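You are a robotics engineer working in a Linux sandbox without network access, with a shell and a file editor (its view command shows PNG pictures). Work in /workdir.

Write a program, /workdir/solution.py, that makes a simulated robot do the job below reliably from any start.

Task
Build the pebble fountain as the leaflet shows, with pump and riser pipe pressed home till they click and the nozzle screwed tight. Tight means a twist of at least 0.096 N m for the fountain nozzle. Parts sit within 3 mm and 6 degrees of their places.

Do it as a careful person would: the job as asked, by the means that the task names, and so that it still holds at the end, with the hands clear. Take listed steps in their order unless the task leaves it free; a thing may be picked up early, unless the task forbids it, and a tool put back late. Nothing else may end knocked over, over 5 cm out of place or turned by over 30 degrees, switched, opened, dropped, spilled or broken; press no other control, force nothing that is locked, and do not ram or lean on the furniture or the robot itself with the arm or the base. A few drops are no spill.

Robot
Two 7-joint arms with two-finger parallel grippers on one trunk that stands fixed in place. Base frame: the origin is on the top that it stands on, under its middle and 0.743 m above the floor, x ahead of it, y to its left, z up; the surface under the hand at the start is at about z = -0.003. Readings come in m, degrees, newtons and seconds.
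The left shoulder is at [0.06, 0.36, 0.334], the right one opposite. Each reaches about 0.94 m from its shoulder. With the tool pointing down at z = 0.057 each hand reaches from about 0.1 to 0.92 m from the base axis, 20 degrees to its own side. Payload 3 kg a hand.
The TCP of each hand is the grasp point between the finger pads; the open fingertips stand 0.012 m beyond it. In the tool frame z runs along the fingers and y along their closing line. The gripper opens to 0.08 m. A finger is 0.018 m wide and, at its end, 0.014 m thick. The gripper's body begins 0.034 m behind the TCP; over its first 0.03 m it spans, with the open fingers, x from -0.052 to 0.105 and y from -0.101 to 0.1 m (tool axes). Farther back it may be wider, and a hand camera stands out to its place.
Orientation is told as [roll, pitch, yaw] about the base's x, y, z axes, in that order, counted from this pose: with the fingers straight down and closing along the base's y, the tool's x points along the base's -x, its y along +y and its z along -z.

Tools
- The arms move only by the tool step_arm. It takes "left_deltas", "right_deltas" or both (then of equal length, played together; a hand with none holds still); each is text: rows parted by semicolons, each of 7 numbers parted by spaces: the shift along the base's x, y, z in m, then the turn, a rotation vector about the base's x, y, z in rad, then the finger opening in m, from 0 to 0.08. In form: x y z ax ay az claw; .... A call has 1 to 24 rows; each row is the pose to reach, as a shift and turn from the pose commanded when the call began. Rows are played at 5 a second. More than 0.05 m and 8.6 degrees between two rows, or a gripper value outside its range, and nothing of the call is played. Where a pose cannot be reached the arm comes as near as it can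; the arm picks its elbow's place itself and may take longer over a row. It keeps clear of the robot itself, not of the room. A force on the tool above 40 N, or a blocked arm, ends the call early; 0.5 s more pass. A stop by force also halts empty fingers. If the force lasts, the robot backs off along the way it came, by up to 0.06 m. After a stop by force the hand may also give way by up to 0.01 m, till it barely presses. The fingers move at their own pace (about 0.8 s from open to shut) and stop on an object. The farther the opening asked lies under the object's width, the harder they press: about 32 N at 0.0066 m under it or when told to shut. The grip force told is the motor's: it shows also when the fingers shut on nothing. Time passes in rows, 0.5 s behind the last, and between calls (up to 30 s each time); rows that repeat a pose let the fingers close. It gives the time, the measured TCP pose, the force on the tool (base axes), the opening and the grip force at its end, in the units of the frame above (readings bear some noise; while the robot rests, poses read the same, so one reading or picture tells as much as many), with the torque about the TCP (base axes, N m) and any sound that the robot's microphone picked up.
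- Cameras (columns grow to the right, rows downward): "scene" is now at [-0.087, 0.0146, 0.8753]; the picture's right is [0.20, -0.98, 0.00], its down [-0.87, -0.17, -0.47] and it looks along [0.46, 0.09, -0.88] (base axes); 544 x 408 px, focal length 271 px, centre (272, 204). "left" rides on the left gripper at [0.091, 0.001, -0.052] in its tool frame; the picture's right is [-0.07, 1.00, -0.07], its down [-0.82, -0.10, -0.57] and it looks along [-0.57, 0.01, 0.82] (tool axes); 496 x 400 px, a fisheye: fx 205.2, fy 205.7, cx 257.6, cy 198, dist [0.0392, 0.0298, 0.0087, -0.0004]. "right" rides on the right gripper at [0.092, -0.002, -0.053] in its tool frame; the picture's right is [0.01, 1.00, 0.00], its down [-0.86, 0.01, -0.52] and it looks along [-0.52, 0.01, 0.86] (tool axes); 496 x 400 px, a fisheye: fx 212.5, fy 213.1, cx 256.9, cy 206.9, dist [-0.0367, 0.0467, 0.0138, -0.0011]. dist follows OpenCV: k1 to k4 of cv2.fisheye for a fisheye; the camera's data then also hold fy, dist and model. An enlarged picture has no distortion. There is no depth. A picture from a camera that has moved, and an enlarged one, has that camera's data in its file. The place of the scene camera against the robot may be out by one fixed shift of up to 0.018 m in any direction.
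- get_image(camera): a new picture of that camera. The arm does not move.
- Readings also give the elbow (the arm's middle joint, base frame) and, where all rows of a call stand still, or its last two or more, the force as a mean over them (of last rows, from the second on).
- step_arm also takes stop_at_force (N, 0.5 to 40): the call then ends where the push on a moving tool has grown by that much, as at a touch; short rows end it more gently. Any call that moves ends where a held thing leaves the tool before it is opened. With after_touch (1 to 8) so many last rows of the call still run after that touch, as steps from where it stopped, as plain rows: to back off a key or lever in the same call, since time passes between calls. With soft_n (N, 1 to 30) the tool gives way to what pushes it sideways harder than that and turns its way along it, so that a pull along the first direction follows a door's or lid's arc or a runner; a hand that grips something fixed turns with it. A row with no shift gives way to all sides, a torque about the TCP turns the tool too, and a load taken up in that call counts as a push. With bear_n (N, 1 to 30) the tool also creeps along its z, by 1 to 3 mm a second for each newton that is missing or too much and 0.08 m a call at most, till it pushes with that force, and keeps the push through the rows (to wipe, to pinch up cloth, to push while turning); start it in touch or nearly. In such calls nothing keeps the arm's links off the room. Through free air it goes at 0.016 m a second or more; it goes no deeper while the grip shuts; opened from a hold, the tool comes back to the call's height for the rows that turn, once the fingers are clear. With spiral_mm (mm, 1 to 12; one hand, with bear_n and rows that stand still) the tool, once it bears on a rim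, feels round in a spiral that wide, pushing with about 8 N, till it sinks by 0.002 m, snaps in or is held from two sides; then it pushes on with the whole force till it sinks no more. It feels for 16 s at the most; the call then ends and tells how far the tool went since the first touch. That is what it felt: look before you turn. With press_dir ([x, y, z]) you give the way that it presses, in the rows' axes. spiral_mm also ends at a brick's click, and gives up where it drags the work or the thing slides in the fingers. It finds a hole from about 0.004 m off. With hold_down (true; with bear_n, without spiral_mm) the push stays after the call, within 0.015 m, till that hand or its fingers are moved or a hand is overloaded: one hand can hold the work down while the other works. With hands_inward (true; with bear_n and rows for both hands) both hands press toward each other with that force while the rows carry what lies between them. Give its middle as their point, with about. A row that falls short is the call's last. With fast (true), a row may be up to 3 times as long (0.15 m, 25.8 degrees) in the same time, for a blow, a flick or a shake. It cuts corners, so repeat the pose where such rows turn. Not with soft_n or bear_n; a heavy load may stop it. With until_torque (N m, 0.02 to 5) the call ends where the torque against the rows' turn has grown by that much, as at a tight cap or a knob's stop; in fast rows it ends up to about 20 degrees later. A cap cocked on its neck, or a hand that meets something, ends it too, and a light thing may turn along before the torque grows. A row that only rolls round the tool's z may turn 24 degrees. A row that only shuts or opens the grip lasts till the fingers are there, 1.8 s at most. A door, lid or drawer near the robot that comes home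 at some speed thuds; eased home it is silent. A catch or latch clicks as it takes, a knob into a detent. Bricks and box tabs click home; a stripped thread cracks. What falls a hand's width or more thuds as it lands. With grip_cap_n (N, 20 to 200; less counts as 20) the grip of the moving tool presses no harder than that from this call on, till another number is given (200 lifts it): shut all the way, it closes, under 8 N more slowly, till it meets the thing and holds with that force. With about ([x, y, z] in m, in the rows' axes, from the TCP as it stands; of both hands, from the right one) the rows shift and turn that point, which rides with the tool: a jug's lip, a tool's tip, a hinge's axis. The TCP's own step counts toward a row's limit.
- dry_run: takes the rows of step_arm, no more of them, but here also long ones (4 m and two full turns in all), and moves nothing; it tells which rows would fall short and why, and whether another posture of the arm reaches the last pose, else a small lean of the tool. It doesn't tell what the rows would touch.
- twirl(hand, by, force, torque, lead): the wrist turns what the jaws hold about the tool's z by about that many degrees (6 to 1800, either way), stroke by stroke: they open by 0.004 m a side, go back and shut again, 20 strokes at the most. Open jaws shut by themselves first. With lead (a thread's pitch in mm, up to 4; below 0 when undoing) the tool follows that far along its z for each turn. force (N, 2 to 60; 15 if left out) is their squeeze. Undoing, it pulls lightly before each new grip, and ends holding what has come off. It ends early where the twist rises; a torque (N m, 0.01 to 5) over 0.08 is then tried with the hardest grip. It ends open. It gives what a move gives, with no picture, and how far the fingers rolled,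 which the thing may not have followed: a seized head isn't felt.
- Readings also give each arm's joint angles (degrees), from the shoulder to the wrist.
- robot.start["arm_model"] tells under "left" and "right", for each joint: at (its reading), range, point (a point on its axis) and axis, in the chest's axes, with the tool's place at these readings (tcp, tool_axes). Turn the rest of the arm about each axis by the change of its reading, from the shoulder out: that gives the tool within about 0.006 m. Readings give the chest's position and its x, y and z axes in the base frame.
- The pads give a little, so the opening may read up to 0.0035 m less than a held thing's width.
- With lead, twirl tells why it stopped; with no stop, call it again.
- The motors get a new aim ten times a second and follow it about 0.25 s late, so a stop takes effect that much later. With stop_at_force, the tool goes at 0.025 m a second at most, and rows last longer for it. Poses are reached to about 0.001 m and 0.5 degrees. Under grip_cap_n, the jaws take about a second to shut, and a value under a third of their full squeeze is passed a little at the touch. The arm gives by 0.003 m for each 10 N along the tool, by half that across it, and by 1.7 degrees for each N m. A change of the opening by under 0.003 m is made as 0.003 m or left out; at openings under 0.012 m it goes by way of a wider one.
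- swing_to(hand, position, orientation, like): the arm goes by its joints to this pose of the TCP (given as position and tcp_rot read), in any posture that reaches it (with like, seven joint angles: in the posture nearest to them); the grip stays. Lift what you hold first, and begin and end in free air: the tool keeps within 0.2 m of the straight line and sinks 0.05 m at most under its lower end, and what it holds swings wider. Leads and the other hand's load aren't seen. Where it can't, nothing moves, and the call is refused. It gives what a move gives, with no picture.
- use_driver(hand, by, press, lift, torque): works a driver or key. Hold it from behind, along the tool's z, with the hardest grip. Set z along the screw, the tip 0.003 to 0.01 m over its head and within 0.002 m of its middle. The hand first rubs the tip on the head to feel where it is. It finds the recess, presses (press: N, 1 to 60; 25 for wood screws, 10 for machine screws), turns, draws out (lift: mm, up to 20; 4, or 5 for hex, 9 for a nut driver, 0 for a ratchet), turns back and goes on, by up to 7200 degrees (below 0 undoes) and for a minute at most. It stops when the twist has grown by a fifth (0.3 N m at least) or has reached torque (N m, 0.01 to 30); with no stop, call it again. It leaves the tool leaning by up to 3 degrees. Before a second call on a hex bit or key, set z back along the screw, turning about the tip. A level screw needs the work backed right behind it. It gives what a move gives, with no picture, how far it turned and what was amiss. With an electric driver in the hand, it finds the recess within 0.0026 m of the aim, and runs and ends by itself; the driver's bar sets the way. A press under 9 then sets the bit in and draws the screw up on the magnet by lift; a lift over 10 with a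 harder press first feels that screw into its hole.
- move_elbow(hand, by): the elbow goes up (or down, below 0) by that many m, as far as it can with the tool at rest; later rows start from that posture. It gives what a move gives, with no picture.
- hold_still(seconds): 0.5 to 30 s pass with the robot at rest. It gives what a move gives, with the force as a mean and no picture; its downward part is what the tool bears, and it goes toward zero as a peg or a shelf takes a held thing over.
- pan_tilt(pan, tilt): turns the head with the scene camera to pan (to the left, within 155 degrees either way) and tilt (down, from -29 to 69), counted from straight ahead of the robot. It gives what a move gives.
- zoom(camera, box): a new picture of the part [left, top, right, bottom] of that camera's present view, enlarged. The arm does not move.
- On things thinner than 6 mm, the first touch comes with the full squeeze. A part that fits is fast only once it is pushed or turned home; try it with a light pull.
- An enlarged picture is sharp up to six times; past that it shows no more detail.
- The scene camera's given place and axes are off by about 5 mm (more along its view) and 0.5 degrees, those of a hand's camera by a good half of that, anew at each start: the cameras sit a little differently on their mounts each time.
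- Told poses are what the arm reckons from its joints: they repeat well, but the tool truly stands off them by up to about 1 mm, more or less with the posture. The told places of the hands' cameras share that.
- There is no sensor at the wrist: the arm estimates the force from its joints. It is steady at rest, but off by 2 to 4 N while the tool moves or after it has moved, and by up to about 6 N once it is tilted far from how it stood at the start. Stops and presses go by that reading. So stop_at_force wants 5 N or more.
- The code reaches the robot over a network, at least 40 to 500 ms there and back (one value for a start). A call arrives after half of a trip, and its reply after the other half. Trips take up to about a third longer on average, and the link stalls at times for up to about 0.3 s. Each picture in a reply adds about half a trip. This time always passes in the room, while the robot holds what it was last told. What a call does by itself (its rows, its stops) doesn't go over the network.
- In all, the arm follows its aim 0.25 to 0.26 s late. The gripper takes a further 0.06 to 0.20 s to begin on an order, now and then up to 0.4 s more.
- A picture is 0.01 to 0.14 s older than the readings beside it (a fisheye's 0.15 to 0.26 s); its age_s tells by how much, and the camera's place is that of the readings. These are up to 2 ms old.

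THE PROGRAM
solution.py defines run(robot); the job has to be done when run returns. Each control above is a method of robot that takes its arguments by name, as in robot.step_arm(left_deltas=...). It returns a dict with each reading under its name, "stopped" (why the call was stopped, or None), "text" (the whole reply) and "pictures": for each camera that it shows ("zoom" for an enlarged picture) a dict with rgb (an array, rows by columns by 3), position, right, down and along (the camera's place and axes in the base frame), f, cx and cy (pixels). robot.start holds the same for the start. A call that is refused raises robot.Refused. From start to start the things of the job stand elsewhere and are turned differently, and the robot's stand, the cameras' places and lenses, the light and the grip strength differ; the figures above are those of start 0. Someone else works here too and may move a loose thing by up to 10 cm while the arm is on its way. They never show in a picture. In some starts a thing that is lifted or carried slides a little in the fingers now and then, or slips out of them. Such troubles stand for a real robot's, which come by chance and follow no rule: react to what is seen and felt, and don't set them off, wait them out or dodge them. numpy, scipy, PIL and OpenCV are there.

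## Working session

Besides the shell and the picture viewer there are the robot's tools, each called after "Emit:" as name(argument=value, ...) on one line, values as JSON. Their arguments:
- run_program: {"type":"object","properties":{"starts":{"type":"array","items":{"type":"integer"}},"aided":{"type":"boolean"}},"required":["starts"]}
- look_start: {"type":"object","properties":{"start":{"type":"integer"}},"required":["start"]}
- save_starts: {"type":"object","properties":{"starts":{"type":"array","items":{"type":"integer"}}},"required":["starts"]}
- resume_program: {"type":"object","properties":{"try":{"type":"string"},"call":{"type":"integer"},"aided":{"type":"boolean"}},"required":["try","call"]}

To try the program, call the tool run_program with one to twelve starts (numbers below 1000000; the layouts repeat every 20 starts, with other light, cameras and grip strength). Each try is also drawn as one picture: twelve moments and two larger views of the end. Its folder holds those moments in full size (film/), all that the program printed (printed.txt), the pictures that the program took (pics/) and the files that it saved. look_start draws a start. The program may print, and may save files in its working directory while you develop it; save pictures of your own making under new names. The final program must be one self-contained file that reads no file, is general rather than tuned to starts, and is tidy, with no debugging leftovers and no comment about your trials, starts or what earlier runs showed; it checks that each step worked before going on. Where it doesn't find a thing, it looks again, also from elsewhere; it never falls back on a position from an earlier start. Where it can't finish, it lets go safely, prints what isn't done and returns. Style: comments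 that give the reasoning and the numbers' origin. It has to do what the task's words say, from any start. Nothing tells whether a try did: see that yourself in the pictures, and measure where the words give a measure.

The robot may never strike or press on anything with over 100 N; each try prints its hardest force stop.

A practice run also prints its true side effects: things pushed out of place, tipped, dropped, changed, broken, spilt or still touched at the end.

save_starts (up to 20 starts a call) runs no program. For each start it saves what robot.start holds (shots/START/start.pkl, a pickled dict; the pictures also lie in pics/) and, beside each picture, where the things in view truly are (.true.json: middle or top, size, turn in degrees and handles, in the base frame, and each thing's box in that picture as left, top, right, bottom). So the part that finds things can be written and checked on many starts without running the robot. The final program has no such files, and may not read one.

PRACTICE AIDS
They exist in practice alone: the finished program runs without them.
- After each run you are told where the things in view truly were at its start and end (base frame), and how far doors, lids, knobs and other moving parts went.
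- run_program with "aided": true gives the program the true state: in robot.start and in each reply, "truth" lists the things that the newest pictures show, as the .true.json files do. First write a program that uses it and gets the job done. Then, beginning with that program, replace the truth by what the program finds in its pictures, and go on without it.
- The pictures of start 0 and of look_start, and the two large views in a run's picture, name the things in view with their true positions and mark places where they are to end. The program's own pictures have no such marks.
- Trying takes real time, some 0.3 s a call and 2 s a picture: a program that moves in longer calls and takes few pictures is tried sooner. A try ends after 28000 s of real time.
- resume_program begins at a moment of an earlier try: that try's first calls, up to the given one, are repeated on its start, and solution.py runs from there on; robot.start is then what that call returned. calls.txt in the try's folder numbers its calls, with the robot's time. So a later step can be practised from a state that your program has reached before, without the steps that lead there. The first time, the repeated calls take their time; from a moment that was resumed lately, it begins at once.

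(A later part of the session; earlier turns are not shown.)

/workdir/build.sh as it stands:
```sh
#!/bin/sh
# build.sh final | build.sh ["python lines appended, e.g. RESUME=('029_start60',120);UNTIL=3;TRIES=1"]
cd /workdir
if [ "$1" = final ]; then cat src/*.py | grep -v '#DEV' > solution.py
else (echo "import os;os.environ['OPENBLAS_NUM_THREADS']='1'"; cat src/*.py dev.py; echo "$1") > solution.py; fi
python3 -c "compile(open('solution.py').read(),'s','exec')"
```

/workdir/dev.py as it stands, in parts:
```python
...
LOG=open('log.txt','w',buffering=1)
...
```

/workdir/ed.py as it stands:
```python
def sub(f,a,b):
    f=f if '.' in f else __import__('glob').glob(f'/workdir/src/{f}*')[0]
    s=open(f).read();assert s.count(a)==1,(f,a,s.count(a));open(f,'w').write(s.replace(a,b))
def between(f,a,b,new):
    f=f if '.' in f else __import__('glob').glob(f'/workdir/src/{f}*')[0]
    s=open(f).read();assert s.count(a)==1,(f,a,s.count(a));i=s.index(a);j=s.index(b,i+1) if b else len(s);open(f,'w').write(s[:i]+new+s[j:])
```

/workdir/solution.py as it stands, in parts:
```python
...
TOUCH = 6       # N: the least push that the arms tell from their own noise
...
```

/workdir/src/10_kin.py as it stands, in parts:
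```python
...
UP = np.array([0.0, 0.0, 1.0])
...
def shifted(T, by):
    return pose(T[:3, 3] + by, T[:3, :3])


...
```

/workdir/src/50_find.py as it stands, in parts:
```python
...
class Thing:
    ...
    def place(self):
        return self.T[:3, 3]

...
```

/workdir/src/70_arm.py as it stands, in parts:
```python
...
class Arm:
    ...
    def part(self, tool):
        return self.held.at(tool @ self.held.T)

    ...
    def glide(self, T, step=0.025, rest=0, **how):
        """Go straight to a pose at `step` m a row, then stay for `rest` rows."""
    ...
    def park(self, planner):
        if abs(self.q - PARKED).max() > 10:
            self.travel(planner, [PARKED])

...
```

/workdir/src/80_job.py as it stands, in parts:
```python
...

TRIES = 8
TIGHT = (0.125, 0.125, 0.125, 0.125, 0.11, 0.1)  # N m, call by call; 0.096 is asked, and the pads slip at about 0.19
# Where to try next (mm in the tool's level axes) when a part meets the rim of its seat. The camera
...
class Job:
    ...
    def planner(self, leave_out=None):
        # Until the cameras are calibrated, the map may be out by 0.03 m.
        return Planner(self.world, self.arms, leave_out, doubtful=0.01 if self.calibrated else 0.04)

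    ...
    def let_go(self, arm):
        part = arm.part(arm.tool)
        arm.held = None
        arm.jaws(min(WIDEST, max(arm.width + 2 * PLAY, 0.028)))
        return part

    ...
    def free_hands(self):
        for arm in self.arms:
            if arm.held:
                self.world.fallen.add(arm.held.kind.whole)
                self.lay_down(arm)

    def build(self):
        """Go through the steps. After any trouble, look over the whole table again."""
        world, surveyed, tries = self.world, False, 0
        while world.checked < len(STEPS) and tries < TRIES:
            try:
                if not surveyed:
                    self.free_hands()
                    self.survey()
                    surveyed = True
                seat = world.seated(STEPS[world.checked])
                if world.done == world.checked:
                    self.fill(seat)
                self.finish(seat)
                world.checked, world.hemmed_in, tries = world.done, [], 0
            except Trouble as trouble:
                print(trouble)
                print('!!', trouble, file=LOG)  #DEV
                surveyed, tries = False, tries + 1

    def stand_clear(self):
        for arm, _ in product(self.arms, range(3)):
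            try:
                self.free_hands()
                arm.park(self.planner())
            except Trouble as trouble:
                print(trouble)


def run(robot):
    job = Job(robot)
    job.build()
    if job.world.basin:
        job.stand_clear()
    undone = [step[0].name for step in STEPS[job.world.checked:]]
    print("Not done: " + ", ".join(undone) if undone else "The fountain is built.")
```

```bash
cd /workdir && cat src/55_world.py && cat t6.py && cat dev.py
```

```text
# ---------------------------------------------------------------- what is where

# Qualities of sightings. Chance matches reach about 0.3, so anything under SURE needs a close look.
LEAST_QUALITY, SURE, JUST_MOVED, CLOSE_UP = 0.15, 0.35, 0.5, 1.0
TALLEST = 0.32  # m: the leaflets stand higher than anything else on the table


def best_of(things):
    return max(things, key=lambda thing: thing.quality, default=None)


def grouped(sightings):
    """The sightings of each thing, best first."""
    groups = []
    for thing in sorted(sightings, key=lambda thing: -thing.quality):
        group = next((group for group in groups if thing.clashes(group[0])), None)
        if group:
            group.append(thing)
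        elif thing.quality > LEAST_QUALITY:
            groups.append([thing])
    return groups


def share_out(sightings, kinds, mistaken):
    """Give each entry of `kinds` the thing that, over all pictures, looks most like it."""
    alike = [Thing(kind, thing.T, thing.scale, 0.7 * thing.quality)
             for thing in sightings for kind in LOOK_ALIKES.get(thing.kind.whole, []) if kind in kinds]
    groups = grouped(thing for thing in sightings + alike
                     if not any(other.kind.whole is thing.kind.whole and other.clashes(thing) for other in mistaken))
    likeness = np.zeros((len(groups), len(kinds)))
    for row, group in zip(likeness, groups):
        row[:] = [sum(thing.quality**2 for thing in group if thing.kind.whole is kind) for kind in kinds]
        row *= group[0].quality**2 / row.max()
    return [best_of(thing for thing in groups[i] if thing.kind.whole is kinds[j])
            for i, j in zip(*optimize.linear_sum_assignment(-likeness)) if likeness[i, j] > LEAST_QUALITY**2]


def level_of(thing, height=None):
    """The corners of a flat thing's top, or of the level at some height (mm) in it."""
    x, y, top = thing.kind.solids[0].max(0)
    return apply(thing.T, rectangle(x, y, height or top) * thing.scale / 1000)


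def spots_on(level):
    return np.linspace(np.linspace(level[0], level[1], 20), np.linspace(level[3], level[2], 20), 10).reshape(-1, 3)


def tints_at(spots, pictures):
    """The tints at those of some spots that the pictures show."""
    return np.concatenate([p.sample(p.project(spots)[None], p.tints)[0][p.shows(spots)] for p in pictures])


def searches_on(level, pictures):
    """Searches for what stands on a plain, level surface."""
    for picture in pictures:
        tints = tints_at(spots_on(level), [picture])
        if len(tints) > 20:
            plain = picture.silhouette([level]) & against(picture.tints, np.median(tints, 0), WOOD_SPREAD)[1]
            # Its own narrow sides are ground, too.
            sides = disc(2.5 * pixels_per_mm(picture, level.mean(0)))
            bare = cv2.morphologyEx(np.uint8(picture.bare | plain), cv2.MORPH_CLOSE, sides)
            yield Search(picture, bare > 0, level[0, 2], level)


def lowest_view(picture, cells, clear, size):
    """For each cell, the least height at which the picture looks past it at `clear` pixels."""
    # Half a cell is taken off, so that thin rods cannot slip between the cells.
    clear = cv2.erode(np.uint8(clear), disc(5 * size)) > 0
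    heights = np.full(len(cells), TALLEST, np.float32)
    for level in np.arange(0, TALLEST, COARSE):
        cut = np.flatnonzero(heights > level)
        cut = cut[picture.marked(cells[cut] + level * UP, clear)]
        heights[cut[picture.shows(cells[cut] + level * UP, picture.robot)]] = level
    return heights


class World:
    """What the program knows of the table, the cameras and the state of the build."""

    def __init__(self):
        self.mounts = {camera: np.eye(4) for camera in HANDS + ("scene",)}
        self.mat = {}  # its tone, for each camera
        self.basin = self.board = self.clutter = self.bare = None
        self.loose, self.leaflets, self.first_pictures, self.first_parts = [], [], [], []
        self.mistaken = []  # sightings that a close look did not bear out
        self.hemmed_in = []  # places of parts that seem out of reach, where more views may clear the map
        self.fallen = set()  # the kinds that may lie on their side
        self.done = self.checked = 0  # how many parts have been put in, and how many steps are finished

    @property
    def table(self):
        return self.basin.place[2] if self.basin else 0.0  # the robot stands on the table's level

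    @property
    def scale(self):
        return self.basin.scale

    def seated(self, step):
        """The part of a step where it belongs."""
        kind, x, z, yaw = step
        return Thing(kind, self.basin.T @ upright(np.array([x, 0, z]) * self.scale / 1000, yaw), self.scale)

    def built(self):
        return [self.seated(step) for step in STEPS[:self.done]]

    def fitted(self, kind):
        return next(thing for thing in self.built() if thing.kind is kind)

    def take_back(self):
        """The last part is not in after all."""
        self.done -= 1
        self.fallen.add(STEPS[self.done][0])

    def things(self):
        return [thing for thing in (self.basin, self.board, *self.built(), *self.loose) if thing]

    def mark_ground(self, camera, pictures, anew=False):
        """Mark the mat in a whole picture and in enlarged parts of it, which have a colour cast of their own."""
        whole, cells = pictures[0], map_cells(COARSE, self.table).reshape(-1, 3)
        if anew or camera not in self.mat:
            self.mat[camera] = mat_tone(whole, self.table, self.mat.get(camera))
        whole.tints, whole.bare = against(tones(whole), self.mat[camera], MAT_SPREAD)
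        for picture in pictures[1:]:
            image, pixels = tones(picture), picture.project(cells[whole.marked(cells, whole.bare)])
            pixels = pixels[picture.holds(pixels)]
            tone = np.median(picture.sample(pixels[None], image)[0], 0) if len(pixels) > 50 else self.mat[camera]
            picture.tints, picture.bare = against(image, tone, MAT_SPREAD)
        return pictures

    def spot_basin(self, pictures, scales):
        """The best sighting of the basin, the same way round as before.

        At first its x axis is taken to the robot's right, as the leaflet shows it to a reader."""
        seen = best_of(thing for picture in pictures
                       for thing in Search(picture, picture.bare, self.table).sightings(BASIN, scales))
        if seen is None or seen.quality < LEAST_QUALITY:
            raise Trouble("the basin is not to be seen")
        before = yaw_of(self.basin.T) if self.basin else -90
        return seen.at(upright(seen.place, before + wrap(yaw_of(seen.T) - before, 180)))

    def reconcile(self, hand, fits):
        """Set the aim of a hand's camera so that its views of the basin agree; returns the basin as they show it."""
        mount = self.mounts[hand]

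        def unpack(x):
            return Thing(BASIN, upright(x[:3] / 1000, x[3]), x[4]), nudged(mount, np.r_[0, 0, 0, x[5:], 0])

        def misses(x):
            """In units of what an arm is out by from one posture to the next: 1 mm and a quarter of a degree."""
            basin, aimed = unpack(x)
            for fit in fits:
                carrier, eye = fit.pictures[0].carrier, fit.pictures[0].eye
                seen = pose(eye + (fit.T[:3, 3] - eye) * basin.scale / fit.scale, fit.T[:3, :3])
                miss = inverse(basin.T) @ carrier @ aimed @ inverse(carrier @ mount) @ seen
                yield from np.r_[1000 * miss[:3, 3], 4 * np.degrees(rotvec(miss[:3, :3]))]

        guess = np.r_[1000 * fits[0].T[:3, 3], yaw_of(fits[0].T), 1, 0, 0]
        best = optimize.least_squares(lambda x: list(misses(x)), guess)
        print('  in cal', best.x, '%.3f' % best.x[4], 1000 * mount[:3, 3], '%.1f' % abs(best.fun).max(), file=LOG)  #DEV
        if len(fits) < 3 or min(fit.support for fit in fits) < 0.6 or abs(best.fun).max() > 4:
            raise Trouble("the views of the basin do not agree")
        basin, self.mounts[hand] = unpack(best.x)
        return basin

    def line_up_scene(self, pictures):
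        """Correct the scene camera's place by the basin, which the hands have measured."""
        whole = pictures[0]
        seen = self.spot_basin([whole], self.scale * np.array([0.97, 1, 1.03]))
        eye = self.basin.place + (whole.eye - seen.place) * self.scale / seen.scale
        for picture in pictures:
            picture.remount(pose(apply(inverse(whole.carrier), eye)))
        Fit(BASIN.shape + BAYS, pictures, self.basin.T, self.scale, doubt(mount=(10, 0.3, 0.3)))
        self.mounts["scene"] = whole.mount

    def take_stock(self, pictures):
        """Find everything anew in the pictures of a survey, of which the first is the head's."""
        wholes = [picture for picture in pictures if picture.whole]
        seen = self.spot_basin(wholes, [self.scale])
        if seen.quality > SURE and not np.allclose(seen.T, self.basin.T, atol=[0.03] * 3 + [0.006]):
            self.basin.T = Fit(BASIN.shape, pictures, seen.T, self.scale, doubt(across=5, yaw=2), 5).T
        close = [copy(picture) for picture in pictures if not picture.whole]
        for picture in pictures:
            picture.screens = picture.screens + [B for thing in [self.basin] + self.built() for B in thing.boxes()]
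        self.find_leaflets(pictures)
        kinds = [step[0] for step in STEPS[self.done:]]
        found = self.weighed(self.find_parts(kinds, pictures), close)
        self.loose = share_out(found, kinds, self.mistaken)
        if sum(thing.quality > SURE for thing in self.loose) < len(kinds):
            found += self.weighed(self.strays(self.fallen.intersection(kinds), close), close)
            self.loose = share_out(found, kinds, self.mistaken)
        if not self.first_pictures:
            self.first_pictures, self.first_parts = close, list(map(copy, self.loose))
        self.map_clutter(wholes)

    def weighed(self, sightings, pictures):
        """A thing that was not counted to the kit at first is less likely ours if it lay there then, or lies far off."""
        for thing in sightings:
            if self.first_parts and thing.quality > LEAST_QUALITY and not any(map(thing.clashes, self.first_parts)):
                then, now = (tints_at(thing.core(), some) for some in (self.first_pictures, pictures))
                old = len(then) and len(now) and np.linalg.norm((now.mean(0) - then.mean(0)) / WOOD_SPREAD) < 1
                if old or all(np.linalg.norm(thing.place - part.place) > 0.25 for part in self.first_parts):
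                    thing.quality *= 0.6
        return sightings

    def find_board(self, searches, pictures):
        """Other kits have such boards as well; ours is the one with the pipe on it."""
        found = []
        for board, *_ in grouped(thing for search in searches for thing in search.sightings(BOARD, [self.scale]))[:3]:
            board.T = best_fit(BOARD, pictures, [board.T], self.scale, doubt(5, yaw=3), 6).T
            pipes = [pipe.quality for search in searches_on(level_of(board), pictures)
                     for pipe in search.sightings(PIPE, [self.scale])]
            board.quality += 2 * max(pipes, default=0) + bool(self.board and self.board.overlaps(board))
            found.append(board)
        if not found:
            raise Trouble("the board that holds the pipe is not to be seen")
        self.board = best_of(found)

    def find_leaflets(self, pictures):
        self.leaflets = []
        for T, scale in islice(Search(pictures[0], pictures[0].bare, self.table).leaflets(), 2):
            fit = Fit(LEAFLET.shape, pictures, T, scale, doubt(across=10, yaw=3, size=3), 10)
            in_view = pictures[0].shows(model_edges(LEAFLET.shape, fit.T, fit.scale, pictures[0])[0]).mean()
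            self.debug = getattr(self, 'debug', []) + [round(fit.support * in_view, 2)]  #DEV
            if fit.support * in_view > (0.65 if self.leaflets else 0.45):  # a second one is mostly hidden
                self.leaflets.append(Thing(LEAFLET, fit.T, fit.scale))

    def find_parts(self, kinds, pictures):
        """Sightings of parts that lie free on the mat or on the board."""
        on_mat = [Search(picture, picture.bare, self.table) for picture in pictures]
        close = [picture for picture in pictures if not picture.whole]
        self.find_board(on_mat, close)
        on_board = list(searches_on(level_of(self.board), close))
        found = []
        sides = [side for kind in kinds if kind in self.fallen for side in kind.sides]
        for kind in dict.fromkeys(kinds + sides):
            for search in on_mat + on_board:
                if kind is DECK or not search.picture.whole:
                    found += [thing for thing in search.sightings(kind, [self.scale])
                              if thing.overlaps(self.board) == (search in on_board) and not thing.overlaps(self.basin)]
        self.all = found  #DEV
        return found

    def strays(self, kinds, pictures):
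        """Sightings of parts that have fallen between known things, onto the deck, into the basin or onto wood."""
        sure = [thing for thing in self.things() if thing.quality > SURE]
        top, decks = level_of(self.board), [thing for thing in sure if thing.kind is DECK]
        wood = np.median(tints_at(spots_on(top), pictures), 0)
        solids = FOOT_PLATES + [solid for thing in sure for solid in thing.solids()]
        grounds = {deck: searches_on(level_of(deck), pictures) for deck in decks}
        grounds[None] = chain((Search(p, p.bare | p.silhouette(solids), self.table) for p in pictures),
                              (Search(p, against(p.tints, wood, WOOD_SPREAD)[1], top[0, 2]) for p in pictures))
        if not any(map(self.basin.overlaps, decks)):
            grounds[self.basin] = searches_on(level_of(self.basin, BASIN_FLOOR), pictures)
        sorts = [sort for kind in kinds for sort in [kind] + kind.sides]
        return [thing for ground in grounds if sorts for search in grounds[ground] for sort in sorts
                for thing in search.sightings(sort, [self.scale]) if thing.overlaps(ground or thing)
                and not any(thing.clashes(other) for other in sure if not ground or other is not self.basin)]

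    def map_clutter(self, pictures):
        """Whatever is not known counts as tall, until a picture shows ground or a known thing behind it."""
        cells = map_cells(COARSE, self.table).reshape(-1, 3)
        known = [solid for thing in self.things() if thing.quality > SURE for solid in thing.solids()]
        wood = self.board and np.median(tints_at(spots_on(level_of(self.board)), pictures), 0)
        over_mat, over_wood = [], []
        for picture in pictures:
            size = pixels_per_mm(picture, picture.eye * [1, 1, 0])
            clear = picture.bare | picture.silhouette(known, 2 + 9 * size)
            over_mat.append(lowest_view(picture, cells, clear, size))
            if self.board:
                lightness = cv2.morphologyEx(picture.tints[..., 2], cv2.MORPH_GRADIENT, disc(1))
                flat = (np.linalg.norm((picture.tints - wood) / WOOD_SPREAD, axis=2) < 1) & (lightness < 0.15)
                flat = cv2.dilate(cv2.erode(np.uint8(flat), disc(8 * size)), disc(2 + 12 * size)) > 0
                over_wood.append(lowest_view(picture, cells, clear | flat, size))
        heights = np.min(over_mat, 0)
        if over_wood:  # plain wood in two pictures is a board, with at most some small parts on it
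            heights = np.minimum(heights, np.maximum(np.sort(over_wood, 0)[1], 0.02))
        bare = np.any([picture.marked(cells, picture.bare) & picture.shows(cells) for picture in pictures], 0)
        self.clutter, self.bare = (x.reshape(map_cells(COARSE, 0).shape[:2]) for x in (heights, bare))

    def surroundings(self):
        """Heights above the table on the coarse map: the clutter, and the wall along the mat's far edge."""
        cells = map_cells(COARSE, 0)[..., :2]
        patches = ndimage.label(ndimage.binary_opening(self.bare, iterations=2))[0]
        near = patches[(patches > 0) & (abs(cells[..., 0] - 0.25) < 0.2)]
        mat = cv2.approxPolyDP(cv2.convexHull(np.float32(cells[np.isin(patches, near)])), COARSE, True)[:, 0]
        normals = (np.roll(mat, -1, 0) - mat)[:, ::-1] * [1, -1]
        ahead = unit(normals[np.argmax(normals[:, 0])])
        axes = np.array([ahead, ahead[::-1] * [-1, 1]]).T
        beyond, before = cells @ axes - (mat @ axes).max(0), (mat @ axes).min(0) - cells @ axes
        heights = self.clutter.copy()
        # Nothing stands on the table's rim, in the gap beside it or on the robot's side of it.
        heights[(before[..., 0] > -0.03) | (beyond[..., 0] > -0.01) | (abs(before[..., 1] - 0.02) < 0.06)] = 0
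        for x, y, radius in ROBOT_FEET:
            heights[np.linalg.norm(cells - [x, y], axis=2) < radius] = 0
        for leaflet in self.leaflets:  # their shape is known better than the map has it
            x, y, _ = np.moveaxis(apply(inverse(leaflet.T), map_cells(COARSE, 0)), 2, 0)
            heights[(x > -0.03) & (abs(y) < 0.03 + LEAFLET_FACE[0, 1] * leaflet.scale / 1000)] = 0
        heights[beyond[..., 0] > 0.005] = 9
        return heights
exec(open('lib.py').read())
from multiprocessing import Pool
cv2.setNumThreads(1)
def one(s):
    t0=time.time()
    S,P,W=trueworld(s)
    W.find_parts(P);W.find_leaflets(P);miss=[st[0] for st in STEPS];[miss.remove(t.kind) for t in W.loose];W.loose.sort(key=lambda t:-t.quality);W.map_clutter([p for p in P if p.whole])
    bad=[];errs=[]
    for t in S['truth'][1:]:
        d=min([1000*np.linalg.norm(f.place[:2]-t['centre'][:2]) for f in W.loose if f.kind is NAMES[t['name']]],default=999)
        if d>8: bad.append((t['name'],t['centre'],int(d)))
        else: errs.append(d)
    false=best_of(t for t in W.all if not any(t.overlaps(o) for o in W.loose+[W.basin]))
    conf=max((t.quality/o.quality,t.kind.name,o.kind.name) for t in W.all for o in W.loose if t.kind is not o.kind and t.overlaps(o))
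    print(s,'%.0fs'%(time.time()-t0),'miss',[k.name for k in miss],bad,'err %.1f'%max(errs),'low',[(t.kind.name,'%.2f'%t.quality) for t in W.loose[-2:]],'false %s %.2f'%(false.kind.name,false.quality),'conf %.2f %s/%s'%conf,flush=True)
    row=[]
    for t in sorted(W.loose,key=lambda t:t.kind.name):
        u=t.pic.project(t.place);r=pixels_per_mm(t.pic,t.place)*(t.kind.radius+15)
        row.append(cv2.resize(cv2.getRectSubPix(t.pic.rgb[:,:,::-1].copy(),(int(2*r),)*2,tuple(u)),(80,80)))
    pickle.dump(dict(basin=W.basin.T,scale=W.scale,board=W.board.T,clutter=W.clutter,bare=W.bare,leaflets=[(l.T,l.scale) for l in W.leaflets],start=S['start'],loose=[(t.kind.name,t.T,t.quality) for t in W.loose]),open(f'tmp/w{s}.pkl','wb'))
    return np.hstack(row)
with Pool(2) as p: ims=p.map(one,[int(a) for a in sys.argv[1:]] or STARTS,1)
mont(ims,'tmp/a.png',1,1)


# ======================= development harness (not in the final file)
import pickle,time,sys,os,traceback
def tilt_of(T): return np.degrees(np.arccos(np.clip(T[2, 2], -1, 1)))
np.set_printoptions(suppress=True,precision=2,linewidth=200)
cv2.setNumThreads(1)
LOG=open('log.txt','w',buffering=1)
KINDS={k.name:k for k in [s[0] for s in STEPS]+[BASIN,BOARD,LEAFLET]}
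class Proxy:
    def __init__(s,r): s.r=r;s.n=0;s.start=r.start;s.Refused=r.Refused;s.truth=None
    def __getattr__(s,name):
        def call(**kw):
            s.n+=1
            try: L=getattr(s.r,name)(**kw)
            except s.Refused as e: print(s.n,name,'REFUSED',str(e)[:40],kw.get('hand'),[a.q.tolist() for a in JOB.arms if a.hand==kw.get('hand')],np.round(kw.get('like',0),1).tolist(),file=LOG);raise
            if name not in('zoom','get_image'):
                h=kw.get('hand') or ('left' if 'left_deltas' in kw else 'right');f=sys._getframe(1);st=[]
                while f and len(st)<9: st.append(f.f_code.co_name);f=f.f_back
                x={k:v for k,v in L.items() if k in('heard','fingers rolled') or 'reach' in k or 'hardest press' in k}
                print(s.n,'%.0f'%L['clock'],'<'.join(a for a in st[2:] if a[0]!='<' and a not in("build","run","fill","play","follow","glide","swing","finish")),h[0],(np.array(L[h+'_position'])*1000).round(1),'F',L[h+'_contact_force'],'w',L[h+'_gripper_width'],L[h+'_gripper_force'],('STOP '+L['stopped'][:70]) if L['stopped'] else '',x or '',file=LOG)
            return L
        return call
KINDS.update({k.name+str(i):v for k in list(KINDS.values()) for i,v in enumerate(k.sides)})
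def plain(t): return t and ([n for n,k in KINDS.items() if k is t.kind][0],t.T,t.scale,t.quality)
def unplain(d): return d and Thing(KINDS[d[0]],*d[1:])
def overlay(fit,pic,size=230):
    k=size/pic.size.max();im=cv2.resize((255*(pic.rgb[:,:,::-1]/255.)**.65).astype(np.uint8),None,fx=k,fy=k,interpolation=cv2.INTER_AREA)
    P=model_edges(fit.shape,fit.T,fit.scale,pic)[0]
    for u in pic.project(P)[pic.shows(P)]: cv2.circle(im,tuple((((u+.5)*k-.5)*16).round().astype(int)),12,(255,0,255),-1,cv2.LINE_AA,4)
    out=np.zeros((size,size,3),np.uint8);out[:im.shape[0],:im.shape[1]]=im[::-1,::-1][:size,:size];return out
_init=Fit.__init__;NF=[0]
def _fit(s,shape,pictures,T,scale,sigma,*a,**k):
    s.dev=[p.mount for p in pictures],T,scale,sigma;_init(s,shape,pictures,T,scale,sigma,*a,**k)
def record(s,who):
    cams,T,scale,sigma=s.dev;pictures=s.pictures
    NF[0]+=1;d=JOB.world.checked;tag='%02d_%03d_%s'%(d,NF[0],who)
    print('  fit',tag,STEPS[min(d,18)][0].name,'sup %.2f/%.2f'%(s.support,s.closeness),'mv',s.moved[sigma>1e-4].round(1),'at',(1000*s.T[:3,3]).round(1),'%.1f sc %.3f'%(yaw_of(s.T),s.scale),file=LOG)
    for i,p in enumerate(pictures[-2:]):
        im=overlay(s,p);cv2.putText(im,'%d %s %.2f'%(d,who[:10],s.support),(2,12),0,.4,(0,255,255),1);cv2.imwrite('f%s_%d.jpg'%(tag,i),im)
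    pickle.dump(dict(T0=T,T=s.T,scale0=scale,scale=s.scale,sigma=sigma,kit=JOB.world.scale,support=s.support,tools=[a.tool for a in JOB.arms],pics=[dict({k:v for k,v in p.__dict__.items() if k not in('rgb','tints','bare','robot')},mount=c,rgb=cv2.imencode('.jpg',p.rgb,[1,97,7,0x111111])[1]) for p,c in zip(pictures,cams)]),open('f%s.pkl'%tag,'wb'))
Fit.__init__=_fit
_fill=Job.fill
def dump(s,name):
    W=s.world;R=s.rig.robot
    pickle.dump(dict(start={k:v for k,v in R.start.items() if k!='truth'},world={k:v for k,v in W.__dict__.items() if k in('mounts','clutter','bare','done','checked')},fallen=[k.name for k in W.fallen],one={k:plain(getattr(W,k)) for k in('basin','board')},many={k:[plain(t) for t in getattr(W,k)] for k in('loose','leaflets','mistaken')},mat=W.mat,arms=[(a.tool,a.opening,a.q,plain(a.held)) for a in s.arms]),open('%s%d.pkl'%(name,R.n),'wb'))
def fill(s,seat):
    W=s.world;dump(s,'s')
    if W.done>=UNTIL: raise KeyboardInterrupt
    print('== step',W.done,seat.kind.name,'call',s.rig.robot.n,'cpu %.0f'%time.process_time(),'loose',len(W.loose),file=LOG)
    try: _fill(s,seat)
    except Trouble: dump(s,'t');raise
Job.fill=fill
_take=Job.take
def take(s,arm,part,grip):
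    _take(s,arm,part,grip)
    if s.world.done in DROPS:
        W=s.world;DROPS.remove(W.done);rng=np.random.default_rng(int(1e7*abs(part.place[0])))
        if rng.random()>PDROP: return
        if rng.random()<PFAR:
            pl=s.planner();arm.withdraw(pl);to=arm.tool[:3,3]+rng.uniform(.3,.9)*(W.basin.place-arm.tool[:3,3])
            to[2]=max(arm.tool[2,3],max(t.top for t in W.things())+.04+arm.tool[2,3]-arm.part(arm.tool).place[2])
            st=pl.station(arm,pose(to,arm.tool[:3,:3]),0,arm.load)
            if st: arm.visit(pl,st)
        else: arm.glide(shifted(arm.tool,rng.choice([0,.02,.06])*UP))
        k=arm.held.kind.whole;arm.held=None;arm.jaws(.08);W.fallen.add(k);raise Trouble('dev drop %s at %s'%(k.name,arm.tool[:3,3]))
Job.take=take
_plan=Job.plan
def plan(s,seat,parts):
    t=time.process_time();m=_plan(s,seat,parts)
    if not m: print('  in plan none',seat.kind.name,file=LOG)
    elif m.goal is not seat or m.part.kind.tipped or m.cost>9: print('  in plan %.1f'%m.cost,'drag' if m.dragged else 'fit' if m.goal is seat else 'lay' if m.goal.kind.tipped else 'stand',m.take.arm.hand,'lean %.0f'%(180-tilt_of(m.take.tool)),m.part.place,m.goal.place,'%.0fs'%(time.process_time()-t),file=LOG)
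    return m
Job.plan=plan
_run=run;_jinit=Job.__init__
def jinit(s,robot):
    global JOB
    JOB=s
    if not RESUME: return _jinit(s,robot)
    D=pickle.load(open('/workdir/runs/%s/s%d.pkl'%RESUME,'rb'));now=robot.start;robot.start=D['start'];robot.n=RESUME[1]
    _jinit(s,robot);W=s.world;W.__dict__.update(D['world']);W.mat=D['mat'];s.calibrated=True
    s.rig.do('hold_still',seconds=.5)
    for k,v in D['one'].items(): setattr(W,k,unplain(v))
    for k,v in D['many'].items(): setattr(W,k,[unplain(x) for x in v])
    for a,d in zip(s.arms,D['arms']): a.opening=d[1]
    W.fallen={KINDS[n] for n in D['fallen']}
    def once(): del s.survey
    s.survey=once
Job.__init__=jinit
def run(robot):
    t=time.time()
    try: _run(Proxy(robot))
    except KeyboardInterrupt: pass
    except Exception: print(traceback.format_exc()[-700:])
    print('steps',JOB.world.done,'calls',JOB.rig.robot.n,'real %.0f cpu %.0f'%(time.time()-t,time.process_time()),'MB',__import__('resource').getrusage(0).ru_maxrss//1024)
PDROP=1;PFAR=.5;RESUME=None;UNTIL=99;DROPS=[]
```

```bash
cd /workdir && cat > tmp/e.py <<'EOF'
exec(open('ed.py').read())
sub('80','''            except Trouble as trouble:
                print(trouble)
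                print('!!', trouble, file=LOG)  #DEV
''','''            except SETBACKS as trouble:
                print(trouble)
                print('!!', trouble if isinstance(trouble, Trouble) else 'CRASH ' + traceback.format_exc()[-600:], file=LOG)  #DEV
''')
between('80','    def stand_clear(self):','def run(robot):','''    def stand_clear(self):
        """Empty the hands and park them. A part for which no room is found is eased down on what lies beneath."""
        for attempt, arm in product(range(3), self.arms):
            try:
                if arm.held and attempt:
                    height = arm.part(arm.tool).place[2] - self.world.table
                    arm.glide(shifted(arm.tool, -height * UP), 0.003, stop_at_force=TOUCH)
                    self.let_go(arm)
                self.free_hands()
                arm.park(self.planner())
            except SETBACKS as trouble:
                print(trouble)


''')
sub('80','''TRIES = 8
''','''TRIES = 8  # for each step
# A picture that shows nothing of what is sought can make the numerics fail; that, too, calls for a new look.
SETBACKS = (Trouble, ValueError, IndexError, ArithmeticError, cv2.error)
''')
EOF
./py tmp/e.py && ./build.sh && tail -32 src/80_job.py
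```

```text
                    surveyed = True
                seat = world.seated(STEPS[world.checked])
                if world.done == world.checked:
                    self.fill(seat)
                self.finish(seat)
                world.checked, world.hemmed_in, tries = world.done, [], 0
            except SETBACKS as trouble:
                print(trouble)
                print('!!', trouble if isinstance(trouble, Trouble) else 'CRASH ' + traceback.format_exc()[-600:], file=LOG)  #DEV
                surveyed, tries = False, tries + 1

    def stand_clear(self):
        """Empty the hands and park them. A part for which no room is found is eased down on what lies beneath."""
        for attempt, arm in product(range(3), self.arms):
            try:
                if arm.held and attempt:
                    height = arm.part(arm.tool).place[2] - self.world.table
                    arm.glide(shifted(arm.tool, -height * UP), 0.003, stop_at_force=TOUCH)
                    self.let_go(arm)
                self.free_hands()
                arm.park(self.planner())
            except SETBACKS as trouble:
                print(trouble)


def run(robot):
    job = Job(robot)
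    job.build()
    if job.world.basin:
        job.stand_clear()
    undone = [step[0].name for step in STEPS[job.world.checked:]]
    print("Not done: " + ", ".join(undone) if undone else "The fountain is built.")
```

Emit:
run_program(starts=[123,124,125,130,132,133])

```text
start 123: the program ran to its end; ended at 1701 s after 817 calls; force stops 0; side effects: none; picture: runs/051_start123/film.png
truly, at the start (base frame, m): fountain basin middle [0.393, -0.2, 0.028], turned -86.0 degrees; filter cartridge middle [0.157, 0.071, 0.013], turned -146.0 degrees; filter cartridge middle [0.213, 0.057, 0.013], turned 145.0 degrees; fountain deck middle [0.174, 0.204, 0.007], turned 13.0 degrees; candle cup middle [0.365, -0.537, 0.003], turned 70.0 degrees; tea light middle [0.518, -0.231, 0.005], turned -16.0 degrees; candle cup middle [0.296, -0.428, 0.003], turned -164.0 degrees; tea light middle [0.401, -0.364, 0.005], turned 141.0 degrees; grey pebble middle [0.515, -0.359, 0.006], turned -175.0 degrees; spacer ring middle [0.495, -0.072, 0.003], turned -129.0 degrees; red pebble middle [0.443, -0.511, 0.006], turned 117.0 degrees; spacer ring middle [0.581, 0.185, 0.003], turned -125.0 degrees; white pebble middle [0.259, -0.529, 0.005], turned -125.0 degrees; spacer ring middle [0.356, 0.037, 0.003], turned -64.0 degrees; black pebble middle [0.516, -0.666, 0.005], turned -163.0 degrees; spacer ring middle [0.549, -0.014, 0.003], turned 2.0 degrees
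truly, at the end (base frame, m): fountain basin middle [0.393, -0.199, 0.028], turned -86.0 degrees; fountain deck middle [0.392, -0.2, 0.059], turned 94.0 degrees; candle cup middle [0.386, -0.112, 0.059], turned 149.0 degrees; tea light middle [0.398, -0.289, 0.065], turned -88.0 degrees; candle cup middle [0.398, -0.289, 0.059], turned -175.0 degrees; tea light middle [0.386, -0.112, 0.065], turned -95.0 degrees; grey pebble middle [0.393, -0.2, 0.077], turned -88.0 degrees; red pebble middle [0.394, -0.201, 0.106], turned -62.0 degrees; white pebble middle [0.392, -0.199, 0.135], turned -107.0 degrees; black pebble middle [0.392, -0.199, 0.163], turned -72.0 degrees; spacer ring middle [0.393, -0.199, 0.149], turned -10.0 degrees; yellow pebble middle [0.393, -0.199, 0.191], turned -97.0 degrees; fountain nozzle middle [0.393, -0.199, 0.212], turned 174.0 degrees
the grey pebble slipped out of the fingers
The fountain is built.
steps 19 calls 817 real 1557 cpu 115 MB 454

start 124: the program ran to its end; ended at 1472 s after 865 calls; force stops 0; side effects: none; picture: runs/051_start124/film.png
truly, at the start (base frame, m): fountain basin middle [0.227, 0.113, 0.025], turned 5.0 degrees; filter cartridge middle [0.021, 0.199, 0.01], turned 131.0 degrees; filter cartridge middle [0.093, -0.111, 0.01], turned 179.0 degrees; fountain deck middle [0.21, 0.339, 0.004], turned -77.0 degrees; candle cup middle [0.46, -0.204, 0.0], turned -47.0 degrees; tea light middle [0.25, -0.037, 0.002], turned -12.0 degrees; candle cup middle [0.41, -0.281, 0.0], turned 4.0 degrees; tea light middle [0.43, 0.034, 0.002], turned -91.0 degrees; grey pebble middle [0.297, -0.156, 0.003], turned -87.0 degrees; red pebble middle [0.45, -0.113, 0.003], turned 151.0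 degrees; white pebble middle [0.307, -0.273, 0.002], turned -51.0 degrees; spacer ring middle [0.459, 0.278, 0.0], turned -49.0 degrees; black pebble middle [0.122, -0.237, 0.002], turned 14.0 degrees; spacer ring middle [0.513, 0.427, 0.0], turned -62.0 degrees; yellow pebble middle [0.014, -0.155, 0.002], turned -79.0 degrees; fountain pump middle [0.182, -0.15, 0.013], turned 118.0 degrees
truly, at the end (base frame, m): fountain basin middle [0.228, 0.113, 0.025], turned 5.0 degrees; filter cartridge middle [0.19, 0.11, 0.024], turned 5.0 degrees; filter cartridge middle [0.265, 0.116, 0.021], turned 5.0 degrees; fountain deck middle [0.228, 0.113, 0.056], turned 5.0 degrees; candle cup middle [0.139, 0.106, 0.056], turned 123.0 degrees; tea light middle [0.316, 0.12, 0.062], turned 7.0 degrees; candle cup middle [0.316, 0.12, 0.056], turned -81.0 degrees; tea light middle [0.139, 0.106, 0.062], turned -71.0 degrees; grey pebble middle [0.226, 0.112, 0.074], turned -175.0 degrees; red pebble middle [0.226, 0.113, 0.103], turned -150.0 degrees; spacer ring middle [0.227, 0.113, 0.146], turned -71.0 degrees; white pebble middle [0.228, 0.114, 0.132], turned 165.0 degrees; black pebble middle [0.228, 0.114, 0.16], turned -160.0 degrees; spacer ring middle [0.227, 0.113, 0.118], turned -72.0 degrees; yellow pebble middle [0.228, 0.113, 0.187], turned 175.0 degrees; fountain pump middle [0.228, 0.113, 0.023], turned 5.0 degrees
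The fountain is built.
steps 19 calls 865 real 1387 cpu 103 MB 398

start 125: the program ran to its end; ended at 1446 s after 870 calls; force stops 0; side effects: none; picture: runs/051_start125/film.png
truly, at the start (base frame, m): fountain basin middle [0.384, 0.085, 0.021], turned -107.0 degrees; filter cartridge middle [0.139, 0.061, 0.007], turned -85.0 degrees; filter cartridge middle [0.12, -0.19, 0.007], turned 1.0 degrees; fountain deck middle [0.255, 0.391, 0.001], turned 174.0 degrees; candle cup middle [0.242, -0.352, -0.003], turned -154.0 degrees; tea light middle [0.536, 0.119, -0.001], turned -148.0 degrees; candle cup middle [0.16, -0.264, -0.003], turned 88.0 degrees; tea light middle [0.533, 0.009, -0.001], turned 153.0 degrees; grey pebble middle [0.364, -0.153, 0.0], turned 33.0 degrees; spacer ring middle [0.546, 0.524, -0.003], turned 134.0 degrees; red pebble middle [0.375, -0.267, 0.0], turned -174.0 degrees; spacer ring middle [0.531, 0.241, -0.003], turned -157.0 degrees; white pebble middle [0.195, -0.127, -0.001], turned -156.0 degrees; spacer ring middle [0.591, 0.202, -0.003], turned -141.0 degrees; black pebble middle [0.012, -0.107, -0.001], turned -34.0 degrees; spacer ring middle [0.527, 0.182, -0.003], turned -91.0 degrees
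truly, at the end (base frame, m): fountain basin middle [0.384, 0.084, 0.021], turned -107.0 degrees; filter cartridge middle [0.394, 0.119, 0.017], turned 73.0 degrees; filter cartridge middle [0.373, 0.049, 0.017], turned -107.0 degrees; fountain deck middle [0.255, 0.391, 0.001], turned 174.0 degrees; candle cup middle [0.201, 0.101, -0.003], turned 53.0 degrees; tea light middle [0.536, 0.119, -0.001], turned -148.0 degrees; candle cup middle [0.16, -0.264, -0.003], turned 88.0 degrees; tea light middle [0.536, 0.011, -0.001], turned 155.0 degrees; grey pebble middle [0.364, -0.153, 0.0], turned 33.0 degrees; spacer ring middle [0.546, 0.524, -0.003], turned 134.0 degrees; red pebble middle [0.375, -0.267, 0.0], turned -174.0 degrees; spacer ring middle [0.53, 0.24, -0.003], turned -155.0 degrees; white pebble middle [0.195, -0.127, -0.001], turned -156.0 degrees; spacer ring middle [0.591, 0.202, -0.003], turned -141.0 degrees; black pebble middle [0.012, -0.107, -0.001], turned -34.0 degrees; spacer ring middle [0.19, -0.01, -0.003], turned -151.0 degrees
the fingers did not close on the pump
the pipe slipped out of the fingers
no pipe can be reached
no hand gets a good hold of the pipe
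no hand gets a good hold of the pipe
no pipe can be reached
the pipe slipped out of the fingers
no pipe can be reached
the pipe is no longer where it was
Not done: pipe, deck, grey pebble, ring, red pebble, ring, white pebble, ring, black pebble, ring, yellow pebble, nozzle, cup, cup, tea light, tea light
steps 3 calls 870 real 1394 cpu 453 MB 594

start 130: the program ran to its end; ended at 1659 s after 893 calls; force stops 0; side effects: none; picture: runs/051_start130/film.png
truly, at the start (base frame, m): fountain basin middle [0.336, 0.132, 0.03], turned -81.0 degrees; filter cartridge middle [0.123, 0.173, 0.016], turned 19.0 degrees; filter cartridge middle [0.16, 0.128, 0.016], turned -107.0 degrees; fountain deck middle [0.225, 0.415, 0.009], turned 100.0 degrees; candle cup middle [0.215, 0.013, 0.006], turned 102.0 degrees; tea light middle [0.367, -0.055, 0.007], turned -116.0 degrees; candle cup middle [0.202, -0.366, 0.006], turned -124.0 degrees; tea light middle [0.42, -0.127, 0.007], turned -107.0 degrees; grey pebble middle [0.279, -0.126, 0.008], turned -67.0 degrees; spacer ring middle [0.522, 0.305, 0.005], turned -61.0 degrees; red pebble middle [0.521, -0.16, 0.008], turned 25.0 degrees; spacer ring middle [0.538, 0.466, 0.005], turned -64.0 degrees; white pebble middle [0.502, 0.106, 0.008], turned 152.0 degrees; spacer ring middle [0.526, 0.248, 0.005], turned -88.0 degrees; black pebble middle [0.369, -0.221, 0.008], turned 16.0 degrees; spacer ring middle [0.47, 0.268, 0.005], turned 87.0 degrees
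truly, at the end (base frame, m): fountain basin middle [0.335, 0.132, 0.03], turned -81.0 degrees; fountain deck middle [0.335, 0.132, 0.06], turned 99.0 degrees; tea light middle [0.322, 0.217, 0.065], turned 28.0 degrees; candle cup middle [0.349, 0.048, 0.06], turned 155.0 degrees; tea light middle [0.348, 0.047, 0.065], turned -53.0 degrees; grey pebble middle [0.336, 0.131, 0.077], turned -82.0 degrees; red pebble middle [0.336, 0.131, 0.105], turned -56.0 degrees; spacer ring middle [0.336, 0.132, 0.146], turned -39.0 degrees; white pebble middle [0.335, 0.132, 0.133], turned -102.0 degrees; black pebble middle [0.335, 0.133, 0.16], turned -66.0 degrees; yellow pebble middle [0.336, 0.133, 0.187], turned -91.0 degrees; fountain nozzle middle [0.335, 0.132, 0.207], turned -59.0 degrees; centre column middle [0.391, 0.69, 0.067], turned 101.0 degrees
the fingers did not close on the cup
The fountain is built.
steps 19 calls 893 real 1525 cpu 104 MB 453

start 132: the program ran to its end; ended at 1951 s after 1110 calls; force stops 0; side effects: none; picture: runs/051_start132/film.png
truly, at the start (base frame, m): fountain basin middle [0.325, 0.124, 0.031], turned -90.0 degrees; filter cartridge middle [0.497, 0.008, 0.017], turned -64.0 degrees; filter cartridge middle [0.086, 0.22, 0.017], turned -174.0 degrees; fountain deck middle [0.244, 0.393, 0.01], turned -88.0 degrees; candle cup middle [0.346, -0.172, 0.006], turned 19.0 degrees; tea light middle [0.542, 0.189, 0.008], turned -179.0 degrees; candle cup middle [0.452, -0.111, 0.006], turned 85.0 degrees; tea light middle [0.511, -0.218, 0.008], turned -5.0 degrees; grey pebble middle [0.144, 0.064, 0.009], turned 26.0 degrees; red pebble middle [0.435, -0.281, 0.009], turned -98.0 degrees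; white pebble middle [0.561, -0.294, 0.008], turned 101.0 degrees; spacer ring middle [0.559, 0.291, 0.006], turned -30.0 degrees; black pebble middle [0.225, -0.231, 0.008], turned -3.0 degrees; spacer ring middle [0.35, 0.406, 0.016], turned 114.0 degrees; yellow pebble middle [0.232, -0.136, 0.008], turned -62.0 degrees; fountain pump middle [0.121, -0.052, 0.019], turned 0.0 degrees
truly, at the end (base frame, m): fountain basin middle [0.324, 0.125, 0.031], turned -90.0 degrees; fountain deck middle [0.324, 0.125, 0.062], turned -90.0 degrees; candle cup middle [0.324, 0.035, 0.063], turned 79.0 degrees; tea light middle [0.326, 0.215, 0.068], turned 165.0 degrees; candle cup middle [0.326, 0.214, 0.063], turned -96.0 degrees; tea light middle [0.325, 0.036, 0.068], turned 85.0 degrees; grey pebble middle [0.325, 0.124, 0.081], turned -90.0 degrees; red pebble middle [0.325, 0.124, 0.11], turned -65.0 degrees; white pebble middle [0.323, 0.125, 0.139], turned -110.0 degrees; spacer ring middle [0.324, 0.125, 0.153], turned 15.0 degrees; black pebble middle [0.324, 0.126, 0.167], turned -75.0 degrees; yellow pebble middle [0.325, 0.126, 0.195], turned -100.0 degrees; fountain nozzle middle [0.324, 0.125, 0.217], turned -56.0 degrees; centre column middle [0.397, 0.714, 0.072], turned 99.0 degrees
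the fingers did not close on the black pebble
the black pebble does not go into its seat
The fountain is built.
steps 19 calls 1110 real 1847 cpu 140 MB 489

start 133: the program ran to its end; ended at 1524 s after 870 calls; force stops 0; side effects: none; picture: runs/051_start133/film.png
truly, at the start (base frame, m): fountain basin middle [0.337, 0.098, 0.027], turned -79.0 degrees; filter cartridge middle [0.14, 0.057, 0.012], turned -32.0 degrees; filter cartridge middle [0.223, 0.097, 0.012], turned 128.0 degrees; fountain deck middle [0.222, 0.373, 0.005], turned -85.0 degrees; candle cup middle [0.431, -0.154, 0.001], turned -94.0 degrees; tea light middle [0.486, 0.02, 0.003], turned 30.0 degrees; candle cup middle [0.455, -0.094, 0.001], turned -103.0 degrees; tea light middle [0.501, -0.278, 0.003], turned 105.0 degrees; grey pebble middle [0.169, -0.198, 0.004], turned 103.0 degrees; red pebble middle [0.317, -0.095, 0.004], turned 8.0 degrees; spacer ring middle [0.462, 0.137, 0.001], turned 6.0 degrees; white pebble middle [0.386, -0.295, 0.003], turned 103.0 degrees; spacer ring middle [0.556, 0.338, 0.001], turned -141.0 degrees; black pebble middle [0.278, -0.191, 0.003], turned -105.0 degrees; spacer ring middle [0.636, 0.278, 0.001], turned 1.0 degrees; yellow pebble middle [0.333, -0.334, 0.003], turned 148.0 degrees
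truly, at the end (base frame, m): fountain basin middle [0.337, 0.098, 0.027], turned -78.0 degrees; fountain deck middle [0.337, 0.097, 0.059], turned 101.0 degrees; candle cup middle [0.319, 0.187, 0.059], turned -23.0 degrees; tea light middle [0.355, 0.008, 0.064], turned 27.0 degrees; candle cup middle [0.355, 0.007, 0.059], turned -77.0 degrees; tea light middle [0.319, 0.186, 0.064], turned 88.0 degrees; grey pebble middle [0.338, 0.097, 0.077], turned -78.0 degrees; red pebble middle [0.338, 0.097, 0.107], turned -54.0 degrees; white pebble middle [0.336, 0.098, 0.137], turned -98.0 degrees; black pebble middle [0.336, 0.098, 0.165], turned -63.0 degrees; yellow pebble middle [0.337, 0.098, 0.194], turned -88.0 degrees; fountain pump middle [0.337, 0.098, 0.025], turned 102.0 degrees; fountain nozzle middle [0.337, 0.098, 0.215], turned -102.0 degrees; centre column middle [0.467, 0.621, 0.068], turned 92.0 degrees
The fountain is built.
steps 19 calls 870 real 1463 cpu 117 MB 375
```

```bash
cd /workdir && cat lg.sh && grep -n "== step" runs/051_start124/log.txt | head -5 && ./lg.sh '051*124' | sed -n '1,400p' | awk '/== step 0/,/== step 3/' | cut -c1-190 | grep -v "move<swing\|swing_to\|withdraw" | head -120
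```

```text
#!/bin/sh
# lg.sh RUN_START(e.g. 033*61) [from-step [to-step]] : compact log
f=$(ls -d /workdir/runs/$1)/log.txt
awk -v a=${2:-0} -v b=${3:-99} '/^== step/{s=$3} s>=a && s<=b' $f | grep -E "^  fit|==|  in |STOP|REFUSED|heard|rolled|push|^!!" | grep -v "_hold " | sed -e 's/stopped in row//; s/(.* hand): the force on the tool changed.*//; s/ seen [0-9.]*//; s/ clo [0-9.]*//; s/^  fit [0-9]*_\([0-9a-z_]*\) [a-z ]* sup/\1/; s/  */ /g' | awk '{k=$1; sub(/^[0-9]*_/,"",k); if(!(k=="measure_seat" && k==p)) print; p=k}' | cut -c1-${W:-140}
59:== step 0 pump call 88 cpu 40 loose 19
94:== step 1 filter call 121 cpu 41 loose 18
158:== step 2 filter call 183 cpu 44 loose 17
235:== step 3 pipe call 257 cpu 58 loose 16
269:== step 4 deck call 288 cpu 60 loose 15
== step 0 pump call 88 cpu 40 loose 19
 in plan 9.2 fit right lean 0 [ 0.18 -0.15 -0.01] [0.23 0.11 0. ] 0s
009_examine0 0.91/0.64 mv [ 0.5 0.2 -0.1 0.2] at [ 181.9 -150.3 -7.3] 117.8 sc 1.001
010_take 0.91/0.62 mv [ 0.5 -0.2 0.1 -0.2 0. ] at [ 182.3 -150.4 -7.1] 117.6 sc 1.001
012_whole 1.00/0.81 mv [-0.4 -0.1 0.3 -0. ] at [226.7 113. -6.9] -175.1 sc 1.001
013_seat 0.81/0.51 mv [ 0.3 -0. 0.8 -0.1] at [226.9 113.2 -6.4] -175.2 sc 1.001
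117 176 feel_down<insert r [227.4 113.2 30. ] F [-3.6, -0.6, -0.6] w 0.0346 33.0 STOP 9 
 in pump: left 0.1 short 0.0 depth 8.0 off [-0.27 -0. 0.76] -0.09 err [-0.09 0.19] [-0.12 0.29 -0.13]
118 179 push<press_home r [227.4 113.6 29.9] F [-3.3, -3.1, 5.4] w 0.0346 32.7 STOP 11 
119 183 push<press_home r [227.1 113.1 28.5] F [-2.8, -1.6, 0.1] w 0.0346 33.1 STOP 17 
== step 1 filter call 121 cpu 41 loose 18
 in plan 9.6 stand left lean 0 [ 0.09 -0.11 -0.01] [ 0.52 0.14 -0.01] 1s
014_examine0 1.00/0.93 mv [ 0.4 -0.1 0.3 -0.7] at [ 93. -110.7 -6.9] -1.6 sc 1.001
 in plan 9.4 stand left lean 0 [ 0.09 -0.11 -0.01] [ 0.52 0.14 -0.01] 0s
015_take 0.97/0.64 mv [ 0. -0.2 0. 0.1 0. ] at [ 93.1 -110.3 -7.2] -1.6 sc 1.001
147 229 feel_down<lay_down<fetch l [521. 140.2 20.8] F [0.2, 0.1, 1.4] w 0.0192 32.9 STOP 2 
016_examine0 1.00/0.88 mv [-0.8 -0.5 -0.7 -0.3] at [520. 139.6 -7.9] -175.3 sc 1.001
017_take 0.98/0.88 mv [-0.2 -0.2 -0.3 0.3 -0.1] at [519.8 139.4 -7.5] -175.0 sc 1.000
019_whole 1.00/0.81 mv [-0.1 -0.3 -0.3 -0. ] at [227. 112.9 -7.5] -175.1 sc 1.001
020_seat 0.58/0.41 mv [ 0.9 -0.2 0.9 -0. ] at [226.9 113. -6.3] -175.1 sc 1.001
 in filter: left -0.9 short 0.0 depth 8.0 off [-0.29 -0.22 0.93] -0.01 err [-0.02 0.1 ] [-0.02 0.2 0.15]
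== step 2 filter call 183 cpu 44 loose 17
 in plan 19.8 drag right lean 25 [ 0.02 0.2 -0.01] [-0.01 0.19 -0.01] 3s
021_examine0 1.00/0.86 mv [-0.6 -0.4 0.4 -0.9] at [ 19.6 199.3 -6.8] 131.0 sc 1.001
 in plan 19.1 drag right lean 25 [ 0.02 0.2 -0.01] [-0.01 0.19 -0.01] 3s
194 315 feel_down<drag<fetch r [ 18.9 202.7 40.9] F [-1.8, 0.2, -0.1] w 0.0 22.3 STOP 8 
 in plan 20.0 stand right lean 45 [-0.01 0.19 -0.01] [ 0.52 0.14 -0.01] 3s
022_examine0 1.00/0.91 mv [-0.2 0.4 -0.4 0. ] at [ -7.1 187. -7.6] 131.0 sc 1.001
 in plan 19.6 stand right lean 45 [-0.01 0.19 -0.01] [ 0.52 0.14 -0.01] 2s
023_take 0.96/0.73 mv [ 0.2 -0. -0.2 0.3 -0.1] at [ -6.9 187. -7.4] 131.4 sc 1.000
024_examine0 1.00/0.93 mv [-0.5 0. -0.5 -0.3] at [520. 140.7 -7.7] -40.3 sc 1.001
025_take 0.94/0.76 mv [-0.1 0.7 -0.6 -0.2 -0.1] at [519.8 141.3 -7.8] -40.5 sc 0.999
027_whole 1.00/0.92 mv [-1.1 -0.3 -0.4 -0.1] at [226. 112.9 -7.6] -175.2 sc 1.001
028_seat 0.76/0.54 mv [ 1.6 -0.2 1.3 -0.1] at [227.6 113. -5.9] -175.2 sc 1.001
255 416 feel_down<insert r [189.7 109.7 35.4] F [-3.5, 0.0, -0.8] w 0.0343 33.2 STOP 8 
 in filter: left 2.6 short 0.0 depth 8.0 off [ 0.41 -0.13 1.29] -0.08 err [-0.56 0.05] [ 0.09 0.11 -0.12]
== step 3 pipe call 257 cpu 58 loose 16
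```

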